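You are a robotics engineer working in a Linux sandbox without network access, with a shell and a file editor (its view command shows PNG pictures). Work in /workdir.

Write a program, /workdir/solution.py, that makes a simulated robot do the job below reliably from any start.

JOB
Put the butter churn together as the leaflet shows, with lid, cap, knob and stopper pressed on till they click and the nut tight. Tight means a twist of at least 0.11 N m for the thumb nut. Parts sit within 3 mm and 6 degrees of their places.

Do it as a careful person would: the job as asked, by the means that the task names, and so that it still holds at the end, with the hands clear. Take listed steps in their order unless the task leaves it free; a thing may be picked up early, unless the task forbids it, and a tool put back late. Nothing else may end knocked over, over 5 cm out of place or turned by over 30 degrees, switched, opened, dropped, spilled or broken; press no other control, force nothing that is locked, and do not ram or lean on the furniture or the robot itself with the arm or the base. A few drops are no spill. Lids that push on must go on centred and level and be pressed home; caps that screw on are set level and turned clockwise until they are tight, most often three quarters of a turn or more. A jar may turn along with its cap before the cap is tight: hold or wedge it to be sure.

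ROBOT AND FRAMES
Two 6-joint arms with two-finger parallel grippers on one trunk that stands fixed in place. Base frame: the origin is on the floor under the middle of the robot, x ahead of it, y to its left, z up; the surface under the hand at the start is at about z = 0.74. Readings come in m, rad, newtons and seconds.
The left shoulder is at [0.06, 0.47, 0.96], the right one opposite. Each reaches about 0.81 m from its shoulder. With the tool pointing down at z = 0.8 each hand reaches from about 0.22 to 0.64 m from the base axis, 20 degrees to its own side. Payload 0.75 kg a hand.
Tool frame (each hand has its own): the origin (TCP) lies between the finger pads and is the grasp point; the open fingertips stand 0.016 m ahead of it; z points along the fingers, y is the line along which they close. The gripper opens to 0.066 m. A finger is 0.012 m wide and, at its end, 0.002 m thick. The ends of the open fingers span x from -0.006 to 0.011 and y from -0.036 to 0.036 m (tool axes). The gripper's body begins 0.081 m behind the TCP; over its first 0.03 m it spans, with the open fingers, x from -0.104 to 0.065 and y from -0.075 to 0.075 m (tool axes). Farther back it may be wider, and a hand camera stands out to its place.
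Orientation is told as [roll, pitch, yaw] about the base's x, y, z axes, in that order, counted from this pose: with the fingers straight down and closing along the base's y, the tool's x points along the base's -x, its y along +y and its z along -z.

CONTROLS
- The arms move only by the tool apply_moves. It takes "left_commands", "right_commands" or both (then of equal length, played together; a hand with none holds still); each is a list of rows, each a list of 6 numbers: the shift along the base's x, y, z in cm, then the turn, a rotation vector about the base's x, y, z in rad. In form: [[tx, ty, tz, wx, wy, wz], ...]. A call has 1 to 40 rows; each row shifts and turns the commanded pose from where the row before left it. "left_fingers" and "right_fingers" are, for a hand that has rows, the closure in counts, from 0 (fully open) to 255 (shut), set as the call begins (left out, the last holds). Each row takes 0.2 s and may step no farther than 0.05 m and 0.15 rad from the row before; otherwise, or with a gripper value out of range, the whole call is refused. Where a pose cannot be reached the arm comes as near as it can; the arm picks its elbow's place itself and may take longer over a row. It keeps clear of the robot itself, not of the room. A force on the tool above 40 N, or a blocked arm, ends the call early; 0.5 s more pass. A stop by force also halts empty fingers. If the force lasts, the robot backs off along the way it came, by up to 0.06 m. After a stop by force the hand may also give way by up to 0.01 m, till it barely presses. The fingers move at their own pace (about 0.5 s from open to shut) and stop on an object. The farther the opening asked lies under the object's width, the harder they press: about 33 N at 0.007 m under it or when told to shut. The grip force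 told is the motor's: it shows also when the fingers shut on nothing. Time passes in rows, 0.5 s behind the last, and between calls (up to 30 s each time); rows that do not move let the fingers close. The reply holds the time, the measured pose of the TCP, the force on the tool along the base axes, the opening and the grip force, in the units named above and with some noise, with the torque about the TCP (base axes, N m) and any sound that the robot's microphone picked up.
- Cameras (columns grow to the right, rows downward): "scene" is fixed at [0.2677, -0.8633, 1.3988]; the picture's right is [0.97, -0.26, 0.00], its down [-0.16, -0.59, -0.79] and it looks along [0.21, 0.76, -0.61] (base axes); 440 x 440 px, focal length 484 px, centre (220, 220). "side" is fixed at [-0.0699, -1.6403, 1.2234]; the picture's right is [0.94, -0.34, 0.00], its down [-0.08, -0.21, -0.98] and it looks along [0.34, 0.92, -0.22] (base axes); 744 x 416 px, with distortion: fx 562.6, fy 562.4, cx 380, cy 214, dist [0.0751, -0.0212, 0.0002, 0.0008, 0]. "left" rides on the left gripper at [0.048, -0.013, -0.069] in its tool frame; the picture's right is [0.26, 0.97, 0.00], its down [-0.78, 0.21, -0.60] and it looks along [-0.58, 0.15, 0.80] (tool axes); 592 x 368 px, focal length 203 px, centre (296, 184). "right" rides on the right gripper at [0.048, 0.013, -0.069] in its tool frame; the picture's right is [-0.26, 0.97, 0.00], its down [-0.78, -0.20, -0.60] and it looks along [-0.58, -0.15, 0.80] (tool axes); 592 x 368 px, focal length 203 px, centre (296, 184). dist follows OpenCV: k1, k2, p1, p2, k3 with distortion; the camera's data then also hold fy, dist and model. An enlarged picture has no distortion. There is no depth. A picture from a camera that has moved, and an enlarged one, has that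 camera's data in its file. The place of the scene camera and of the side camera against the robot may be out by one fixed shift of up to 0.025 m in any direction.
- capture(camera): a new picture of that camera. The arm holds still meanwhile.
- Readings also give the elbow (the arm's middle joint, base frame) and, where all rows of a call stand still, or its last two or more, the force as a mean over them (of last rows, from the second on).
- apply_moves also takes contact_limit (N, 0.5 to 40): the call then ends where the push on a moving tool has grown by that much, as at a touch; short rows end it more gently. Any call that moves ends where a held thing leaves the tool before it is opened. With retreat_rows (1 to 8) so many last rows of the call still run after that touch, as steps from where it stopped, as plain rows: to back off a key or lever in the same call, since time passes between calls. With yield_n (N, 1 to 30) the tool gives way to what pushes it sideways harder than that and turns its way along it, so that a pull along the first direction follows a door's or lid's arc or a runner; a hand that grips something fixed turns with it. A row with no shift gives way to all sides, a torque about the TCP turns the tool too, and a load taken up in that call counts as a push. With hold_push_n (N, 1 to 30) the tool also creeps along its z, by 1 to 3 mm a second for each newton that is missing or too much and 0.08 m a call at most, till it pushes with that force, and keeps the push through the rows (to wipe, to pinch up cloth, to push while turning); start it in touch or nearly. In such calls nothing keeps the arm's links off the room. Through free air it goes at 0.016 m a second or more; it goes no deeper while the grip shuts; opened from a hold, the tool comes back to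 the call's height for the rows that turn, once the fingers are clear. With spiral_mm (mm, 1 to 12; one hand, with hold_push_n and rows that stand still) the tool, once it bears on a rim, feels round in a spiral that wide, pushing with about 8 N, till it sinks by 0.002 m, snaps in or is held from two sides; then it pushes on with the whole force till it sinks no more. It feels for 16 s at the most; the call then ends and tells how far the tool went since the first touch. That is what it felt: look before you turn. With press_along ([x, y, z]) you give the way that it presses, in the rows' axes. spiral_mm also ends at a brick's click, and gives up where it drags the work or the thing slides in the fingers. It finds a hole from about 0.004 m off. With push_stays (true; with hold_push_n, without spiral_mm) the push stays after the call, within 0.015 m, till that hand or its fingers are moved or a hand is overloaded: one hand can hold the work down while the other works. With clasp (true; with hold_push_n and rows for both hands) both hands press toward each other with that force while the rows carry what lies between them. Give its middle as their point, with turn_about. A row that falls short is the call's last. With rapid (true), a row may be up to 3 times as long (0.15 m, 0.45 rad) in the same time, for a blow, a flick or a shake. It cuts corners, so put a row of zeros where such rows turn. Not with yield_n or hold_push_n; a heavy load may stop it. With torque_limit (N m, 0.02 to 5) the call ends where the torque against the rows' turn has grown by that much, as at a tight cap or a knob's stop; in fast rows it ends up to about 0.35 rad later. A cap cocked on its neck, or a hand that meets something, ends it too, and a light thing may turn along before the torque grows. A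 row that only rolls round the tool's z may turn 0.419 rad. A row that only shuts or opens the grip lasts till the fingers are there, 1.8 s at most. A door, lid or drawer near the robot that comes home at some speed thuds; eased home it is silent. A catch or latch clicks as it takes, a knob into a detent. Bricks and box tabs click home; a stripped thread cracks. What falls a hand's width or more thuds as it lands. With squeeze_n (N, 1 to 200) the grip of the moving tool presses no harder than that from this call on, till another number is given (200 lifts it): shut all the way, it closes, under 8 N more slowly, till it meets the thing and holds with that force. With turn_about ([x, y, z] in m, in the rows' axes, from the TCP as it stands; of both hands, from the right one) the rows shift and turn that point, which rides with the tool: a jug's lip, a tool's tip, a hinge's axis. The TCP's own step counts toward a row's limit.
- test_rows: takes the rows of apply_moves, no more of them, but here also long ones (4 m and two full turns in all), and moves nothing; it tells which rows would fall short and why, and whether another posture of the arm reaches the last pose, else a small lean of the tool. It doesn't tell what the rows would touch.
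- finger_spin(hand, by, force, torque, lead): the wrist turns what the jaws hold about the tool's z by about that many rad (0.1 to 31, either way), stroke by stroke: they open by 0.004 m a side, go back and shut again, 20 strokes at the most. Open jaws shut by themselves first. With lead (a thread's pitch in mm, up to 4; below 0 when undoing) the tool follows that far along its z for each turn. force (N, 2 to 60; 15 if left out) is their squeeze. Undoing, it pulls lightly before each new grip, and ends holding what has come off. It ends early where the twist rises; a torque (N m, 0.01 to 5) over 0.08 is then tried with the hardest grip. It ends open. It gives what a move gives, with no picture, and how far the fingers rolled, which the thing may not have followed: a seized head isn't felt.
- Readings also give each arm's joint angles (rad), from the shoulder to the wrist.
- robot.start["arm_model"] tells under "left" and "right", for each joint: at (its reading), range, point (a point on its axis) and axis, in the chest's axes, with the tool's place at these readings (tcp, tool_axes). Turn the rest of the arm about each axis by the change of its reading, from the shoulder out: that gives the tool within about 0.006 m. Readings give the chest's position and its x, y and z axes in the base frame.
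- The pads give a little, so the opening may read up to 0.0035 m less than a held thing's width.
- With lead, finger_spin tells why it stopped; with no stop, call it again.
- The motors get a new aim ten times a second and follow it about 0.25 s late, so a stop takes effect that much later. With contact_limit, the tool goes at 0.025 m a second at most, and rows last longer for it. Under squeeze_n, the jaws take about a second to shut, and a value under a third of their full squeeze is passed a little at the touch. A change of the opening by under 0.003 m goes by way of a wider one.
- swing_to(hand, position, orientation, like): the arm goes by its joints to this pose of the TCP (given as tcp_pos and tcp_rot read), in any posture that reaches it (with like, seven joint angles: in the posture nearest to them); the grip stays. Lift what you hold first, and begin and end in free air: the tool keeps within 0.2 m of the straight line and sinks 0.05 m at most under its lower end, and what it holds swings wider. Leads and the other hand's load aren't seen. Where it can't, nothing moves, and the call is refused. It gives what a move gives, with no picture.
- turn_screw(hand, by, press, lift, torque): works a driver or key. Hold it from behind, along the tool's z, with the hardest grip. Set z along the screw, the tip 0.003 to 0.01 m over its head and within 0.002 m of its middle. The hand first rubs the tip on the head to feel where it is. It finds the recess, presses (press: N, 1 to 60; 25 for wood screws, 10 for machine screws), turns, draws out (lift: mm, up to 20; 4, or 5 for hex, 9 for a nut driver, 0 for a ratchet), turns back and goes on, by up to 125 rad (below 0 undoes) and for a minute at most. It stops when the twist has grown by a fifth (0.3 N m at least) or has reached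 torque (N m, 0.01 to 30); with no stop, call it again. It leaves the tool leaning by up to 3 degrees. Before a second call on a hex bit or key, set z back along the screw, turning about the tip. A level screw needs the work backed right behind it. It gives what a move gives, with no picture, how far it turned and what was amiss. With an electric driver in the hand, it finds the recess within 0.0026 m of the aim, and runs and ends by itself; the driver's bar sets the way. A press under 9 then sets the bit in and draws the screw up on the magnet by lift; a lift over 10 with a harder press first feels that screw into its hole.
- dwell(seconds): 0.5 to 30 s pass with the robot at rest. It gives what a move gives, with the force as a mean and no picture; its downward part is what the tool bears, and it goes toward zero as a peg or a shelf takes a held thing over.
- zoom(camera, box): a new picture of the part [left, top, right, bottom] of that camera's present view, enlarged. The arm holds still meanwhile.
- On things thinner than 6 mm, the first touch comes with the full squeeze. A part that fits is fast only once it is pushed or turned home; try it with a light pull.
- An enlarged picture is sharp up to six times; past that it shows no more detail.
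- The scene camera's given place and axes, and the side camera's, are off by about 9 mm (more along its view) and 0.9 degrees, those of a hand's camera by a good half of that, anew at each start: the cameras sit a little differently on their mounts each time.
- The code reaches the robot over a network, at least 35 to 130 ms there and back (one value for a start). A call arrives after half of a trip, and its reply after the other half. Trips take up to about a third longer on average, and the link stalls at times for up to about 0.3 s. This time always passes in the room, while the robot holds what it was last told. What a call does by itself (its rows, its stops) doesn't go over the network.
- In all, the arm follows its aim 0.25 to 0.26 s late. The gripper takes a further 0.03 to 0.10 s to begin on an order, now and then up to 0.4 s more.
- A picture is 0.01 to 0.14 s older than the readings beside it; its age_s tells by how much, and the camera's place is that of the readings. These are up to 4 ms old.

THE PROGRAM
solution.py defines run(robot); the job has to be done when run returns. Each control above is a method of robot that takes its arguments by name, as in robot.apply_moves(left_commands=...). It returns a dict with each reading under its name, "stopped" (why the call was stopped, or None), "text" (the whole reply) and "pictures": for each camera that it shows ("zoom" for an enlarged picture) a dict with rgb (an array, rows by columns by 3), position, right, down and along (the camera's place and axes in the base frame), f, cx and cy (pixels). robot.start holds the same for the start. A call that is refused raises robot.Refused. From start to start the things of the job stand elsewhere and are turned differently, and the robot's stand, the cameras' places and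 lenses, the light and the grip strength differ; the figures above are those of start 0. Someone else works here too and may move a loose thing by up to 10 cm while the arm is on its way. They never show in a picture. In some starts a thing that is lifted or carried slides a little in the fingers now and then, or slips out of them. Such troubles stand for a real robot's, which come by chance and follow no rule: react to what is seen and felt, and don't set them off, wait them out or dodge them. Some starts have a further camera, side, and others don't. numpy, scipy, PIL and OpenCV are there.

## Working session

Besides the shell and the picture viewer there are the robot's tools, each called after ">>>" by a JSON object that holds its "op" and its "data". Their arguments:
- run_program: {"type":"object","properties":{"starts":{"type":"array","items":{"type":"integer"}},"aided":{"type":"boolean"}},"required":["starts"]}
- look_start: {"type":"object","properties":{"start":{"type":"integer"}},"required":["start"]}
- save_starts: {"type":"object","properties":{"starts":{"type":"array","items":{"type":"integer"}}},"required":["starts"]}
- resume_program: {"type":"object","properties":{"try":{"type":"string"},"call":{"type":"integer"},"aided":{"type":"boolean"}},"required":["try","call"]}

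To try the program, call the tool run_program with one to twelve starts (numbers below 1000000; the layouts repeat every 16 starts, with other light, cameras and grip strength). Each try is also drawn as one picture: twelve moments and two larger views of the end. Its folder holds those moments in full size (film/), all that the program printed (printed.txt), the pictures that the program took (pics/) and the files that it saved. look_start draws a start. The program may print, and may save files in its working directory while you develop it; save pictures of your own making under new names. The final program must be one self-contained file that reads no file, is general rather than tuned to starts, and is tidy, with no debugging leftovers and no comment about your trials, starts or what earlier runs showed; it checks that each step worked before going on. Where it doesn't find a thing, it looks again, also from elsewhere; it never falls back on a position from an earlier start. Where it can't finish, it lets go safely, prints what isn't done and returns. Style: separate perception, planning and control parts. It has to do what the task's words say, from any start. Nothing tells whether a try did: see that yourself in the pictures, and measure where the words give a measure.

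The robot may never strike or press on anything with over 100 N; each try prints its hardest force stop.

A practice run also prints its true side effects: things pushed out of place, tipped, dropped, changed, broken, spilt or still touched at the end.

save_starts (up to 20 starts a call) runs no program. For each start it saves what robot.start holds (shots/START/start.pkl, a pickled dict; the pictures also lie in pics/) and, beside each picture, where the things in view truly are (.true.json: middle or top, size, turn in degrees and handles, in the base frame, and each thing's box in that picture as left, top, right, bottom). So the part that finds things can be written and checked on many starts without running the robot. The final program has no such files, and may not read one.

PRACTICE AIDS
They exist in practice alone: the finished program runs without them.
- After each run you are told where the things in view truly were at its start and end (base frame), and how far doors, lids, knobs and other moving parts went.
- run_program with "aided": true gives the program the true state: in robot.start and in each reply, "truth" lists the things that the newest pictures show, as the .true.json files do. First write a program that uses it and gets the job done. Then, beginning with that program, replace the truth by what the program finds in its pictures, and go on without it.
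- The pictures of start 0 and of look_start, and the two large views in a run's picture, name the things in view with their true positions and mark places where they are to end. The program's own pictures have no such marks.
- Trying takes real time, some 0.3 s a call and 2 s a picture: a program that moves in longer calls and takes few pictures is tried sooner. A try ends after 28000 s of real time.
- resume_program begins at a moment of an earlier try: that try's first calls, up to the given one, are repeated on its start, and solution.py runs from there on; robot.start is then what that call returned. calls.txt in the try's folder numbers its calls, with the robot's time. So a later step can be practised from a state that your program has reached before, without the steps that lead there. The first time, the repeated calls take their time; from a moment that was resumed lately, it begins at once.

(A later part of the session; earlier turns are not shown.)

```bash
cd /workdir; cat src/d_plan.py
```

```text
# =============================================================================
# Planning
# =============================================================================

def lattice(low, high, step):
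    """Points on the faces of a box given in mm."""
    axes = [np.linspace(a, b, 2 + int((b - a) / step)) for a, b in zip(low, high)]
    points = np.array(list(itertools.product(*axes)))
    return points[np.any((points == low) | (points == high), axis=1)] * MM


HAND_BODY = np.vstack([lattice((-22, -75, -111), (22, 75, -81), 24), lattice((38, -30, -105), (76, 30, -75), 24),
                       lattice((45, -30, -75), (64, 30, -56), 24), lattice((-104, -22, -140), (-20, 22, -95), 24),
                       lattice((-30, -35, -225), (30, 35, -111), 36)])


def finger_points(opening):
    rings = np.array([finger_ring(z, opening, side) for side in (-1, 1)
                      for z in (16, 10, 3, -5, -14, -24, -36, -48, -62)])
    return np.vstack([rings, (rings + np.roll(rings, 1, axis=1)) / 2]).reshape(-1, 3) * MM


class Room:
    """Where the parts are believed to be, and how much space is left round them.

    The hands keep off the robot's stand and off all that lies behind the farthest part, where the leaflet leans.
    """

    STAND_FRONT, STAND_TOP, BACK_SLOPE = 0.17, 0.85, 0.45

    def __init__(self):
        self.places, self.last_seen, self.built, self.done = {}, {}, [], []
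        self.back = 0.6

    def update(self, part, frame):
        """Notes a part's place; the parts of the churn move together."""
        if part in self.built:
            change = frame @ inverse(self.places[part])
            for other in self.built:
                self.places[other] = change @ self.places[other]
        self.places[part] = frame
        self.back = max(self.back, carry(frame, part.hull)[:, 0].max() + 0.035)

    def lose(self, part, point):
        self.places.pop(part, None)
        self.last_seen[part] = np.array(point)

    def neighbours(self, part, point, distance):
        return [other for other, frame in self.places.items()
                if other is not part and norm((frame[:3, 3] - point)[:2]) < distance + other.size / 2]

    def riders(self, part):
        return {other: np.array(place) * MM for other, place in RIDERS.get(part, {}).items() if other in self.done}

    def shape_of(self, part):
        """The part's shape with all that is fast on it, which helps to measure it."""
        return part.shape.joined([(other.shape, place) for other, place in self.riders(part).items()])

    def over_jar(self, point):
        return JAR in self.built and norm((point - self.places[JAR][:3, 3])[:2]) < 0.07

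    def top_of_churn(self):
        return max(part.highest(self.places[part]) for part in self.built)

    def clearance(self, points, without=()):
        """The least distance from the points to anything but the table."""
        least = min(np.min(np.maximum(points[:, 0] - self.STAND_FRONT, points[:, 2] - self.STAND_TOP)),
                    np.min(self.back + self.BACK_SLOPE * (points[:, 2] - TABLE) - points[:, 0]))
        for part, frame in self.places.items():
            local = (points - frame[:3, 3]) @ frame[:3, :3]
            local = local[np.abs(local - part.middle).max(axis=1) < part.size + 0.06]
            if len(local) and part not in without:
                least = min(least, part.distance(local))
        return float(least)

    def hand_clearance(self, hand, opening, without=(), floor=TABLE):
        """The space round the fingers, and that round the hand's body less what it needs beyond them."""
        body = carry(hand, HAND_BODY)
        return min(self.clearance(carry(hand, finger_points(opening)), without),
                   self.clearance(body) - 0.006, body[:, 2].min() - floor - 0.002)

    def distance(self, part, spot):
        return np.linalg.norm(carry(self.places[part], part.hull)[:, :2] - spot, axis=1).min()

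    def free_spot(self, spots, wanted):
        """The first of the spots on the table that has the wanted radius free, or else the roomiest."""
        return max(spots, key=lambda spot: min([wanted] + [self.distance(part, spot) for part in self.places]))


class Grip:
    """A way to take a part: the tool's pose in its frame, with the fingers leaning about the line they close on.

    The nut is held on the axis of the wrist, all else in the middle of the fingertips. Unless a grip is ready,
    the part has to be set down and taken anew, which the paddle on its narrow foot would hardly stand.
    """

    def __init__(self, part, hold, spin, lean, penalty):
        self.part, self.width, self.opening = part, hold.width, max(hold.width + 0.022, 0.036)
        self.ready = penalty < 0.6 and part.allows(lean, DEG)
        self.cost = penalty + 2 * abs(lean) + 0.5 * (lean != 0) + 10 * (part is PADDLE and not self.ready)
        rotation = turn(Z * spin) @ turn(Y * lean) @ TOOL_DOWN
        point = hold.point + Z * 4 * MM * abs(np.sin(lean))
        if part is JAR:
            point = turn(Z * spin) @ point
        self.pose = pose(point - rotation @ (FINGERTIP * Z if part is NUT and lean == 0 else FINGERTIP), rotation)

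    def fouls(self):
        """Whether the shut fingers would meet more of the part than the place where they hold it."""
        return self.part is not JAR and self.part.distance(carry(self.pose, finger_points(self.width + 0.002))) < 0


def all_grips(part, frame, outward):
    """The grips on a part; those on a round one start from the way it leans, or else from a way outward."""
    way = frame[:3, :3].T @ (Z if frame[2, 2] < np.cos(8 * DEG) else outward)
    for hold in part.holds:
        for spin, penalty in hold.turns or [(heading(way) + angle, 0) for angle in np.arange(0, 360, 10) * DEG]:
            for lean in np.arange(-150, 151, 5) * DEG:
                if (frame[2, :3] @ (np.cos(spin), np.sin(spin), 0)) * np.sin(lean) + frame[2, 2] * np.cos(lean) > 0.5:
                    yield Grip(part, hold, spin, lean, penalty)


def standoff(part, frame, hand, space):
    """The pose straight above the hand's at which the fingertips leave that much space over the part."""
    return shifted(hand, Z * max(0.005, part.highest(frame) + space - carry(hand, FINGERTIP)[2]))


def meshing_turns(gear_turn):
    """Turns of the wheel on the lid at which its teeth mesh, with the crank over the lid and off the filler."""
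    pitch = 2 * np.pi / WHEEL_TEETH
    tooth = wrap(gear_turn + np.pi / GEAR_TEETH, 2 * np.pi / GEAR_TEETH)
    turns = pitch / 2 - tooth * GEAR_TEETH / WHEEL_TEETH + pitch * np.arange(WHEEL_TEETH)
    return [np.pi + angle for angle in turns if 38 * DEG < abs(wrap(angle)) < 66 * DEG]


def route(body, room, start, goal, points, partner, floor, margin=0.03):
    """Joint angles along a way between two tool poses, or None if there is no clear one.

    The points that ride with the tool keep off the room, off the other hand's points and above the floor.
    """
    first, last = body.solve(start), body.solve(goal)
    partner = cKDTree(partner)

    def space(q):
        _, places, tool = body.chain(q)
        riding = carry(tool, points)
        forearm = places[2] + np.linspace(0, 1, 7)[:, None] * (places[3] - places[2])
        return min(room.clearance(riding), room.clearance(forearm) - 0.035,
                   partner.query(riding, distance_upper_bound=0.05)[0].min() - 0.01)

    def height(q):
        return carry(body.forward(q), points)[:, 2].min() - floor + margin

    def steps(a, b):
        ends = [body.forward(q) for q in (a, b)]
        distance, angle = gap(*ends)
        elbow_step = 0.04 if min(map(body.slack, ends)) < 0.045 else 0.1
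        count = int(max(distance / 0.02, angle / 0.1, np.abs(a - b).max() / 0.1, abs(a[2] - b[2]) / elbow_step)) + 1
        return [a + (b - a) * k / count for k in range(1, count + 1)]

    def raised(tool, level, reach):
        place = body.shoulder + turn(Z * body.bearing(tool[:3, 3])) @ X * min(reach, body.reach(tool[:3, 3]))
        return body.solve(pose([*place[:2], max(level, tool[2, 3])], tool[:3, :3]), 0.02)

    def length(way):
        return sum(gap(body.forward(a), body.forward(b))[0] + 0.02 for a, b in zip(way, way[1:]))

    def lack_at(q):
        """Near its ends a way may be as tight as they are."""
        at = body.forward(q)[:3, 3]
        return max(min(margin, *(left[k] - 0.003 + 0.3 * norm((at - end)[:2]) for end, left in ends)) - measure(q)
                   for k, measure in enumerate((space, height)))

    ends = [(body.forward(q)[:3, 3], (space(q), height(q))) for q in (first, last)]
    ways = [[first, last]]
    for level, reach in itertools.product(np.arange(0.80, 1.16, 0.04), (1.0, 0.56, 0.5, 0.42, 0.33, 0.25)):
        a, b = raised(start, level, reach), raised(goal, level, reach)
        ways += [[first, *vias, last] for vias in ([a], [b], [a, b]) if all(q is not None for q in vias)]
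    best, best_lack = None, 0.6 * margin
    for way in sorted(ways, key=length):
        joints, lack = [q for a, b in zip(way, way[1:]) for q in steps(a, b)], 0.0
        for q in joints:
            lack = max(lack, lack_at(q))
            if lack >= best_lack:
                break
        if lack < best_lack:
            best, best_lack = joints, lack
        if lack <= 0:
            break
    if best_lack > 0: log('route lacks', round(best_lack, 4))  #dev
    return best


def stairs(body, foot, joints):
    """The way, in flights that first lift the stretched arm and then bend it.

    Under a heavy load, the friction of shoulder and elbow working against each other would read as a collision.
    """
    way = []
    for first in range(0, len(joints), 3):
        flight = joints[first:first + 3]
        top = flight[-1]
        if foot[2] < min(1.25, top[2]) and top[1] < foot[1]:
            rotation = body.forward((foot + top) / 2)[:3, :3]
            wrist = body.chain(np.r_[(foot[0] + top[0]) / 2, top[1] - 0.005, foot[2] - 0.01, 0, 0, 0])[1][-1]
            corner = body.solve(pose(wrist + rotation[:, 2] * body.hand, rotation))
            flight = [*np.linspace(foot, corner, 5)[1:], *np.linspace(corner, top, 5)[1:]]
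        way += flight
        foot = top
    return way
```

```bash
cd /workdir; cat src/a_geometry.py src/b2_parts.py src/e_control.py
```

```text
"""Puts the butter churn together with two arms, guided by the hand cameras.

The file has five parts: geometry, models of the things, perception, planning
and control; the job at the end strings them together. Poses are 4 x 4
matrices, lengths are metres unless a name or comment says millimetres.
"""
import contextlib
import copy
import itertools
from functools import partial

import cv2
import numpy as np
from scipy import ndimage, signal
from scipy.spatial import ConvexHull, cKDTree
from scipy.spatial.transform import Rotation

# =============================================================================
# Geometry
# =============================================================================

MM = 1e-3
DEG = np.pi / 180
X, Y, Z = np.eye(3)
TOOL_DOWN = np.diag([-1.0, 1.0, -1.0])
ALL_ROUND = np.arange(0, 360, 15) * DEG


def unit(v):
    v = np.asarray(v, float)
    return v / np.maximum(np.linalg.norm(v, axis=-1, keepdims=True), 1e-12)


def norm(v):
    return float(np.linalg.norm(v))


def turn(vector):
    return cv2.Rodrigues(np.asarray(vector, float))[0]


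def turn_vector(matrix):
    return Rotation.from_matrix(matrix).as_rotvec()


def turn_onto(a, b):
    """The smallest rotation that takes direction a to direction b."""
    axis = np.cross(unit(a), unit(b))
    if norm(axis) < 1e-9 and np.dot(a, b) < 0:
        axis = np.cross(a, [0.3, 0.5, 0.8])
    return turn(unit(axis) * angle_between(a, b))


def angle_between(a, b):
    return float(np.arccos(np.clip(unit(a) @ unit(b), -1, 1)))


def wrap(angle, period=2 * np.pi):
    return (angle + period / 2) % period - period / 2


def heading(v):
    return float(np.arctan2(v[1], v[0]))


def pose(position=(0, 0, 0), rotation=None):
    result = np.eye(4)
    result[:3, 3] = position
    if rotation is not None:
        result[:3, :3] = rotation
    return result


def spun(angle, position=(0, 0, 0)):
    return pose(position, turn(Z * angle))


def inverse(frame):
    return pose(-frame[:3, :3].T @ frame[:3, 3], frame[:3, :3].T)


def carry(frame, points):
    return np.asarray(points, float) @ frame[:3, :3].T + frame[:3, 3]


def shifted(frame, shift):
    return pose(frame[:3, 3] + shift, frame[:3, :3])


def turned_about(frame, rotation, pivot):
    return pose(pivot + rotation @ (frame[:3, 3] - pivot), rotation @ frame[:3, :3])


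def between(a, b, share):
    step = turn_vector(b[:3, :3] @ a[:3, :3].T)
    return pose(a[:3, 3] + share * (b[:3, 3] - a[:3, 3]), turn(share * step) @ a[:3, :3])


def gap(a, b):
    """Distance and angle between two poses."""
    return norm(a[:3, 3] - b[:3, 3]), norm(turn_vector(a[:3, :3] @ b[:3, :3].T))


def tool_rotation(bearing, tilt=0.0, roll=0.0):
    """Fingers down, leaning out along the bearing by tilt, rolled about themselves."""
    return turn(Z * bearing) @ turn(-Y * tilt) @ TOOL_DOWN @ turn(Z * roll)


class Kinematics:
    """One arm: waist, shoulder, elbow and a three-joint wrist, with the same signs on both sides."""

    USED = [0, 1, 3, 4, 5, 6]
    MARGINS = np.array([0.1, 0.03, 0.1, 0.1, 0.1, 0.1])
    WRIST_TO_TOOL = np.array([[0, 0, 1.0], [0, 1, 0], [-1, 0, 0]])

    def __init__(self, start, hand):
        model = start["arm_model"][hand]
        point, axis = (np.array(model[key])[self.USED] for key in ("point", "axis"))
        at = np.array(model["at"])[self.USED]
        self.shoulder = np.array(start["chest position"]) + point[1]
        self.upper = norm(point[2] - point[1])
        self.fore = norm(point[4] - point[2])
        self.hand = norm(np.array(model["tcp"]) - point[4])
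        mirror = np.sign(axis[0, 2])
        self.signs = np.array([mirror, 1, 1, mirror, 1, mirror])
        self.crook = np.arccos((point[2] - point[1])[2] / self.upper) - at[1]
        self.limits = np.sort(np.array(model["range"])[self.USED] * self.signs[:, None], axis=1)

    def joints_of(self, angles):
        return np.array(angles)[self.USED] * self.signs

    def angles_of(self, q):
        return [float(a) for a in np.insert(q * self.signs, 2, 0.0)]

    def bearing(self, point):
        return heading(point - self.shoulder)

    def reach(self, point):
        return norm((point - self.shoulder)[:2])

    def slack(self, tool):
        """How much farther the wrist could go from the shoulder."""
        return self.upper + self.fore - norm(tool[:3, 3] - tool[:3, 2] * self.hand - self.shoulder)

    def chain(self, q):
        """Axis and place of each joint, and the tool's pose."""
        waist = turn(Z * q[0])
        elbow = self.shoulder + waist @ turn(Y * (q[1] + self.crook)) @ Z * self.upper
        fore = waist @ turn(Y * (q[1] + q[2] - np.pi / 2))
        wrist = elbow + fore[:, 0] * self.fore
        rolled = fore @ turn(X * q[3])
        bent = rolled @ turn(Y * q[4])
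        tool = pose(wrist + bent[:, 0] * self.hand, bent @ turn(X * q[5]) @ self.WRIST_TO_TOOL)
        axes = np.array([Z, waist[:, 1], waist[:, 1], fore[:, 0], rolled[:, 1], bent[:, 0]])
        return axes, np.array([self.shoulder, self.shoulder, elbow, wrist, wrist, wrist]), tool

    def forward(self, q):
        return self.chain(q)[2]

    def jacobian(self, q):
        axes, places, tool = self.chain(q)
        return np.hstack([np.cross(axes, tool[:3, 3] - places), axes]).T

    def solve(self, tool, slack=0.0):
        """Joint angles for a tool pose, or None where the arm keeps less than slack in hand."""
        wrist = tool[:3, 3] - tool[:3, 2] * self.hand - self.shoulder
        span, a, b = norm(wrist), self.upper, self.fore
        if not 0.12 < span < a + b - slack - 1e-5:
            return None
        waist = heading(wrist)
        shoulder = (np.arccos(wrist[2] / span) - self.crook
                    - np.arccos((a * a + span * span - b * b) / (2 * a * span)))
        elbow = np.pi + self.crook - np.arccos((a * a + b * b - span * span) / (2 * a * b))
        m = (turn(Z * waist) @ turn(Y * (shoulder + elbow - np.pi / 2))).T @ tool[:3, :3] @ self.WRIST_TO_TOOL.T
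        q = np.array([waist, shoulder, elbow, np.arctan2(m[1, 0], -m[2, 0]),
                      np.arccos(np.clip(m[0, 0], -1, 1)), np.arctan2(m[0, 1], m[0, 2])])
        if slack and (np.any(q < self.limits[:, 0] + self.MARGINS) or np.any(q > self.limits[:, 1] - self.MARGINS)
                      or q[4] < 0.2 or abs(q[3]) > 1.7):
            return None
        return q


FULL_OPENING = 0.066
FINGERTIP = np.array([3.0, 0, 16.0]) * MM
TABLE, BOARD, GROUND = 0.74, 0.748, 0.744

# Distances in mm: the lid's post and filler from its middle, the crank's pin from the wheel's.
POST, FILLER, CRANK = 38.0, -34.0, 50.7
GEAR_TEETH, WHEEL_TEETH = 12, 26
JAR_RINGS = np.array([54.1, 42.2])


def finger_ring(z, opening, side):
    """Corners of a finger's section, in mm."""
    back = 16 - z
    near, far, inner, outer = 8 + 0.198 * back, -1.94 - 0.358 * back, 0.101 * back - 0.1, 1.63 + 0.446 * back
    return [(x, side * (opening / MM / 2 + y), z)
            for x, y in ((near, inner), (near, outer), (far, outer), (far, inner))]


def jaws(opening):
    """The two fingers in the tool's frame."""
    shape = Shape()
    for side in (-1, 1):
        shape.taper(finger_ring(16, opening, side), finger_ring(-22, opening, side), "black")
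        shape.solid(finger_ring(-21, opening, side) + finger_ring(-42, opening, side))
        shape.solid([(x, side * (opening / MM / 2 + y), z) for y in (6.2, 31) for x, z in
                     ((-24, -41), (20, -39), (26.5, -45), (28, -52), (24, -58), (20, -80), (-25, -80))])
    return shape


def jar_shape():
    shape = Shape().lathe([(55.5, 1), (55.5, 130), (51.6, 130)], solid=False)
    shape.lathe([(radius, 0) for radius in JAR_RINGS], solid=False)
    return shape.lathe([(11.1, 7.3), (11.1, 23.3), (8.3, 23.3), (5.2, 20.1), (5.2, 8)], "ivory", faint=(4,))


def shaft_end_shape(step):
    """The square and the pin at the top of the paddle."""
    shape = Shape().prism(box(-3.2, 3.2, 3.2), 129.8, 139.3, step=step)
    return shape.lathe([(2.6, 139.3), (2.6, 145.6), (1.7, 147.8), (0, 147.8)])


def paddle_shape():
    shape = shaft_end_shape(1.5).lathe([(0, 0), (3.5, 0), (5, 2), (5, 129.8), (2.5, 129.8)], "steel", faint=(2, 4))
    for k, (low, high) in enumerate([(23.7, 50.7), (57.9, 84.7)] * 2):
        shape.prism(box(6, 41, 2.75) @ turn(Z * k * np.pi / 2)[:2, :2].T, low, high, "wood", step=3.5)
    return shape


def lid_shape():
    shape = Shape().lathe([(48.5, 0), (51, 8.2), (58, 8.2), (58, 14.2), (12, 14.2)], "red", faint=(4,))
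    shape.lathe([(11.5, 15.2), (5.3, 15.2), (5.3, 5)], "brass", faint=(2,))
    shape.lathe([(13.9, 14.2), (13.9, 25.8), (10, 25.8), (10, 5)], "red", at=(FILLER, 0), faint=(3,))
    shape.lathe([(11, 14.2), (11, 16.2), (5, 16.2)], "red", at=(POST, 0), faint=(2,))
    return shape.lathe([(5, 16.2), (5, 47.3), (4, 47.3), (4, 55.5), (3, 57.6), (0, 57.6)], "steel", at=(POST, 0))


def gear_shape():
    shape = Shape().lathe([(0, 0), (9.33, 0), (9.33, 9.5), (5.5, 9.5)], "brass", faint=(3,))
    shape.teeth(GEAR_TEETH, 15 * DEG, [(9.33, 1.3), (12, 1.1), (13.8, 0.4)], 0.1, 9.4)
    return shape.prism(box(-3.55, 3.55, 3.55), 0, 9.5, step=0.9, hole=True)


def wheel_shape():
    shape = Shape().lathe([(0, 0), (23.5, 0), (23.5, 9.6), (11, 9.6), (11, 30.2), (5.35, 30.2), (5.35, 9)],
                          "ivory", faint=(6,))
    shape.teeth(WHEEL_TEETH, 0.0, [(23.5, 1.3), (26, 1.25), (28, 0.35)], 0.2, 9.4)
    shape.prism(box(9, 58.1, 7), 25.6, 29.6, "ivory", hidden=(3,))
    return shape.lathe([(3.4, 29.6), (3.4, 45.1), (2.3, 46.1), (0, 46.1)], "steel", at=(CRANK, 0))


def turned_shape(material, *profile, faint=()):
    return Shape().lathe(profile, material, faint=faint)


class Hold:
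    """A place to grip a part, in mm: the point on which the fingertips close, and the width there.

    They close along the part's y, turned by one of the turns (degrees, each with its cost) or by half a round more.
    A round part has no turns.
    """

    def __init__(self, point, width, turns=None):
        self.point, self.width = np.array(point) * MM, width * MM
        self.turns = turns and [((angle + half) * DEG, cost) for angle, cost in turns.items() for half in (0, 180)]


class Part:
    """A loose thing: its looks, its bulk as cylinders (x, y, radius, low, high), and where it can be held.

    mark is the height and the radius of its most telling patch, which is of the given material.
    period is the turn after which it looks the same, 0 for a round thing; lies is its tilt once it has fallen over.
    leans is the range of the fingers' angle to its axis (degrees) in which it can be put in its place.
    """

    def __init__(self, name, shape, bulk, material, mark, *holds, period=0.0, lies=None, leans=(-10, 10)):
        self.name, self.shape, self.material, self.period, self.lies = name, shape, material, period, lies
        self.bulk, self.mark, self.holds, self.width = np.array(bulk) * MM, np.array(mark) * MM, holds, holds[0].width
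        self.leans = np.array(leans) * DEG
        self.corners = shape.creases[ConvexHull(shape.creases[:, :3]).vertices, :3]
        self.hull = np.vstack([circle(12 if r < 0.02 else 24) * r + (x, y, z) for x, y, r, low, high in self.bulk
                               for z in np.linspace(low, high, 2 + int((high - low) / 0.03))])
        self.height = self.hull[:, 2].max()
        self.middle = np.array([0, 0, self.height / 2])
        self.size = float(np.ptp(self.hull, axis=0).max())

    def lowest(self, frame):
        return carry(frame, self.corners)[:, 2].min()

    def highest(self, frame):
        return carry(frame, self.corners)[:, 2].max()

    def allows(self, lean, excess):
        return self.leans[0] - excess < lean < self.leans[1] + excess

    def distance(self, points):
        """The least distance from points in the part's frame to its bulk, below 0 inside."""
        out = np.linalg.norm(points[:, None, :2] - self.bulk[:, :2], axis=2) - self.bulk[:, 2]
        up = np.maximum(self.bulk[:, 3] - points[:, 2:], points[:, 2:] - self.bulk[:, 4])
        return np.min(np.hypot(np.maximum(out, 0), np.maximum(up, 0)) + np.minimum(np.maximum(out, up), 0))


JAR = Part("jar", jar_shape(), [(0, 0, 56, 0, 130)], "ivory", (0, 25), Hold((0, 53.7, 108), 4), leans=(-60, 60))
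PADDLE = Part("paddle", paddle_shape(), [(0, 0, 5, 0, 148), (0, 0, 41, 23, 83)], "wood", (54, 22),
              Hold((0, 0, 121), 10), period=np.pi, lies=110, leans=(-20, 70))
LID = Part("lid", lid_shape(), [(0, 0, 58, 0, 15), (POST, 0, 5, 15, 58), (FILLER, 0, 14, 15, 26)], "red", (14, 50),
           Hold((POST, 0, 32), 10, {90 + off: abs(off) / 20 for off in range(-90, 90, 10)}), period=2 * np.pi)
GEAR = Part("gear", gear_shape(), [(0, 0, 13.8, 0, 9.5)], "brass", (6, 12),
            Hold((0, 0, 2.5), 27, dict.fromkeys(range(0, 180, 30), 0)), period=np.pi / 2)
CAP = Part("cap", turned_shape("black", (0, 0), (8, 0), (8, 11), (6, 13), (0, 13)),
           [(0, 0, 8, 0, 13)], "black", (7, 8), Hold((0, 0, 3.5), 16), lies=90)
WHEEL = Part("wheel", wheel_shape(),
             [(0, 0, 28, 0, 9.5), (0, 0, 11, 9, 30), *((x, 0, 7, 25, 29.6) for x in (13, 21, 29, 37, 45, 52)),
              (CRANK, 0, 3.4, 30, 46)], "ivory", (12, 26),
             Hold((0, 0, 15), 22, {off: abs(off) / 40 for off in range(-20, 21, 10)}),
             Hold((CRANK, 0, 33.5), 7, {90 + off: 2 + abs(off) / 60 for off in range(-90, 90, 10)}), period=2 * np.pi)
NUT = Part("nut", turned_shape("steel", (0, 0), (12.5, 0), (13.5, 1), (13.5, 11), (12.5, 12), (4.35, 12), (4.35, 2),
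                               faint=(6,)),
           [(0, 0, 13.5, 0, 12)], "steel", (7, 13), Hold((0, 0, 4), 26), leans=(0, 0))
KNOB = Part("knob", turned_shape("wood", (0, 0), (9.5, 0), (9.5, 30), (7.5, 32), (0, 32)),
            [(0, 0, 9.5, 0, 32)], "wood", (16, 12), Hold((0, 0, 16), 19), lies=90)
STOPPER = Part("stopper", turned_shape("blue", (0, 0), (8, 0), (9.8, 4), (9.8, 10), (13, 10), (13, 19.9), (11, 22),
                                       (0, 22), faint=(2,)),
               [(0, 0, 10, 0, 10), (0, 0, 13, 10, 22)], "blue", (14, 13), Hold((0, 0, 12.5), 26), lies=70)
PARTS = [JAR, PADDLE, LID, GEAR, CAP, WHEEL, NUT, KNOB, STOPPER]
SHAFT_END = shaft_end_shape(0.7)

# Where each part's origin belongs: on which other part, and where in that one's frame (mm).
SEATS = {PADDLE: (JAR, (0, 0, 8)), LID: (JAR, (0, 0, 122)), GEAR: (LID, (0, 0, 15.5)), CAP: (LID, (0, 0, 26.1)),
         WHEEL: (LID, (POST, 0, 16.2)), NUT: (LID, (POST, 0, 47.5)), KNOB: (WHEEL, (CRANK, 0, 29.6)),
         STOPPER: (LID, (FILLER, 0, 15.8))}
THREAD_LENGTH, THREAD_PITCH = 6.9 * MM, 1.25 * MM
# The round parts that, once on, never shift against another one, with their places in its frame (mm).
RIDERS = {LID: {part: SEATS[part][1] for part in (CAP, NUT, STOPPER)}, WHEEL: {NUT: (0, 0, 31.3)}}


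def seat_of(part, spin=0.0):
    return spun(spin, np.array(SEATS[part][1]) * MM)




# =============================================================================
# Control
# =============================================================================

class Setback(Exception):
    """A step has not worked."""


class Missing(Setback):
    """A part is not where it was."""

    def __init__(self, part):
        super().__init__(f"the {part.name} is not where it was")
        self.part = part


class Link:
    """The robot's controls. A refusal becomes a setback, and the clicks that are heard are counted."""

    def __init__(self, robot):
        self.robot, self.start, self.clicks = robot, robot.start, 0

    def __getattr__(self, control):
        def call(**arguments):
            try:
                reply = getattr(self.robot, control)(**arguments)
            except self.robot.Refused as refusal:
                raise Setback(f"{control} was refused: {refusal}") from refusal
            self.clicks += any(sound in str(reply.get("heard")) for sound in ("snap", "click"))
            return reply

        return call


class Arm:
    """One arm with its soft, sticking joints.

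    A joint comes to rest off its command by its sag under gravity and by a dead
    band on the side it came from. Paths are commanded that much ahead, and what
    still differs is trimmed away by the readings.
    """

    STIFFNESS = np.array([43.0, 265.0, 227.0, 10.4, 37.0, 10.4])

    def __init__(self, robot, hand):
        self.robot, self.hand = robot, hand
        self.body = Kinematics(robot.start, hand)
        self.take(robot.start)
        self.start_afresh()

    def take(self, reply):
        key = self.hand + "_"
        self.q = self.body.joints_of(reply[key + "joint angles"])
        self.notice(pose(reply[key + "tcp_pos"],
                         Rotation.from_euler("xyz", reply[key + "tcp_rot"]).as_matrix() @ TOOL_DOWN))
        self.width = reply[key + "grip_width"]
        self.twisting = -float(np.dot(reply[key + "moment"], self.tool[:3, 2]))
        self.force = np.array(reply.get(key + "mean force", reply[key + "contact_force"]))  #dev
        self.reply = reply

    def notice(self, tool):
        q = self.body.solve(tool)
        self.tool, self.q = tool, self.q if q is None else q

    def joints_for(self, tool):
        q = self.body.solve(tool)
        if q is None:
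            raise Setback(f"the {self.hand} arm cannot reach that far")
        return q

    def start_afresh(self):
        """Takes the robot's command, which it does not tell, to be what holds the arm where it is."""
        self.way = np.zeros(6)
        self.shift, self.twist = np.zeros(3), np.eye(3)
        self.command = self.command_for(self.q)

    def sag_and_band(self, q):
        axes, places, tool = self.body.chain(q)
        weights = ((1.9, places[2], 2), (9.0, places[3], 3), (4.3, carry(tool, [-0.02, 0, -0.133]), 6))
        load = sum(weight * np.sum(np.cross(point - places, -Z) * axes, axis=1) * (np.arange(6) < joints)
                   for weight, point, joints in weights)
        return (-load * [0, 0.0038, 0.0017, 0.012, 0.009, 0],
                np.abs(load) * [0, 0.0017, 0.0017, 0, 0, 0] + [0.0019, 0.0085, 0, 0.0017, 0.0038, 0.002])

    def command_for(self, q, push=None):
        sag, band = self.sag_and_band(q)
        ahead = q + sag + self.way * band
        if push is not None:
            ahead += self.body.jacobian(q).T @ push / self.STIFFNESS
        ahead[2] = max(ahead[2], self.body.crook + 0.05)
        command = self.body.forward(ahead)
        return pose(command[:3, 3] + self.shift, self.twist @ command[:3, :3])

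    def play(self, commands, opening=None, **options):
        """Sends commanded poses as rows, splitting too long a step; tells whether a torque limit ended them."""
        rows = []
        for command in commands:
            shift = command[:3, 3] - self.command[:3, 3]
            twist = turn_vector(command[:3, :3] @ self.command[:3, :3].T)
            count = int(max(norm(shift) / 0.048, norm(twist) / 0.145)) + 1
            rows += [[float(v) for v in np.r_[shift * 100, twist] / count]] * count
            self.command = command
        if opening is not None:
            options[self.hand + "_fingers"] = int(np.clip(round(255 * (1 - opening / FULL_OPENING)), 0, 255))
        for first in range(0, len(rows), 40):
            self.take(self.robot.apply_moves(**{self.hand + "_commands": rows[first:first + 40]}, **options))
            if self.reply["stopped"]:
                self.start_afresh()
                self.command = self.tool.copy()
                if "torque" not in self.reply["stopped"]:
                    raise Setback(self.reply["stopped"])
                return True
        return False

    def follow(self, joints, **options):
        commands, last = [], self.q
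        for q in joints:
            moving = np.abs(q - last) > 0.0007
            self.way = np.where(moving, np.sign(q - last), self.way)
            last = np.where(moving, q, last)
            commands.append(self.command_for(q))
        return self.play(commands, **options)

    def line(self, start, goal, pace):
        distance, angle = gap(start, goal)
        count = int(max(distance / pace, angle / min(0.12, 8 * pace))) + 1
        shares = np.arange(1, count + 1) / count
        shares = np.r_[0.3 / count, shares[:-1], 1 - 0.4 / count, 1 - 0.12 / count, 1]
        return [self.joints_for(between(start, goal, share)) for share in shares]

    def move(self, *goals, pace=0.03, **options):
        joints, start = [], self.tool
        for goal in goals:
            joints += self.line(start, goal, pace)
            start = goal
        return self.follow(joints, **options)

    def learn(self, goal, gain):
        self.shift += gain * (goal[:3, 3] - self.tool[:3, 3])
        self.twist = turn(gain * turn_vector(goal[:3, :3] @ self.tool[:3, :3].T)) @ self.twist

    def rebase(self):
        """Takes the present command to be the right one for where the arm is."""
        model = self.command_for(self.q)
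        self.shift += self.command[:3, 3] - model[:3, 3]
        self.twist = self.command[:3, :3] @ model[:3, :3].T @ self.twist

    def ease_in(self, goal, onward=-Z, run_up=0.008):
        """Backs off and runs onto the goal, so that no joint has to break loose on the last millimetres."""
        q, behind = self.joints_for(goal), self.joints_for(shifted(goal, -onward * run_up))
        way = np.where(q - behind < -0.002, -1.0, 1.0)
        behind = q - way * np.maximum(np.abs(q - behind), [0.004, 0.012, 0.01, 0.006, 0.008, 0.008])
        self.way = -way
        back = self.command_for(behind)
        self.way = way
        end = self.command_for(q)
        self.play([back] * 2 + [between(back, end, share) for share in (0.35, 0.6, 0.8, 0.93, 1, 1)])
        self.learn(goal, 0.55)

    def relax(self):
        """Commands the place where the arm is, which takes the load off what it leans on."""
        self.way = np.zeros(6)
        end = self.command_for(self.q)
        self.play([between(self.command, end, share) for share in (0.3, 0.6, 0.85, 1)])

    def press(self, force, rows=6, hold=2):
        """Bears down from where the arm is; each joint is commanded ahead by its share of the load."""
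        q, push = self.q.copy(), np.r_[0, 0, -force, 0, 0, 0]
        rates = np.linalg.solve(self.body.jacobian(q), np.r_[-Z, 0, 0, 0])
        self.way = np.where(np.abs(rates) > 0.3, np.sign(rates), 0)
        end = self.command_for(q, push)
        return self.play([between(self.command, end, k / rows) for k in range(1, rows + 1)] + [end] * hold)

    def roll(self, angle, step=0.14, sink=0.0, **options):
        """Turns the wrist alone; sink is how far the tool goes along its fingers meanwhile."""
        count = int(abs(angle) / step) + 1
        self.way[5] = np.sign(angle)
        places = [self.q + np.eye(6)[5] * angle * k / count for k in range(count + 1)]
        models = [self.command_for(q) for q in places]
        shift = self.command[:3, 3] - models[0][:3, 3]
        twist = self.command[:3, :3] @ models[0][:3, :3].T
        return self.play([pose(model[:3, 3] + shift + self.tool[:3, 2] * sink * k / count, twist @ model[:3, :3])
                          for k, model in enumerate(models)][1:], **options)

    def grip(self, opening, rows=4, **options):
        return self.play([self.command] * rows, opening, **options)
```

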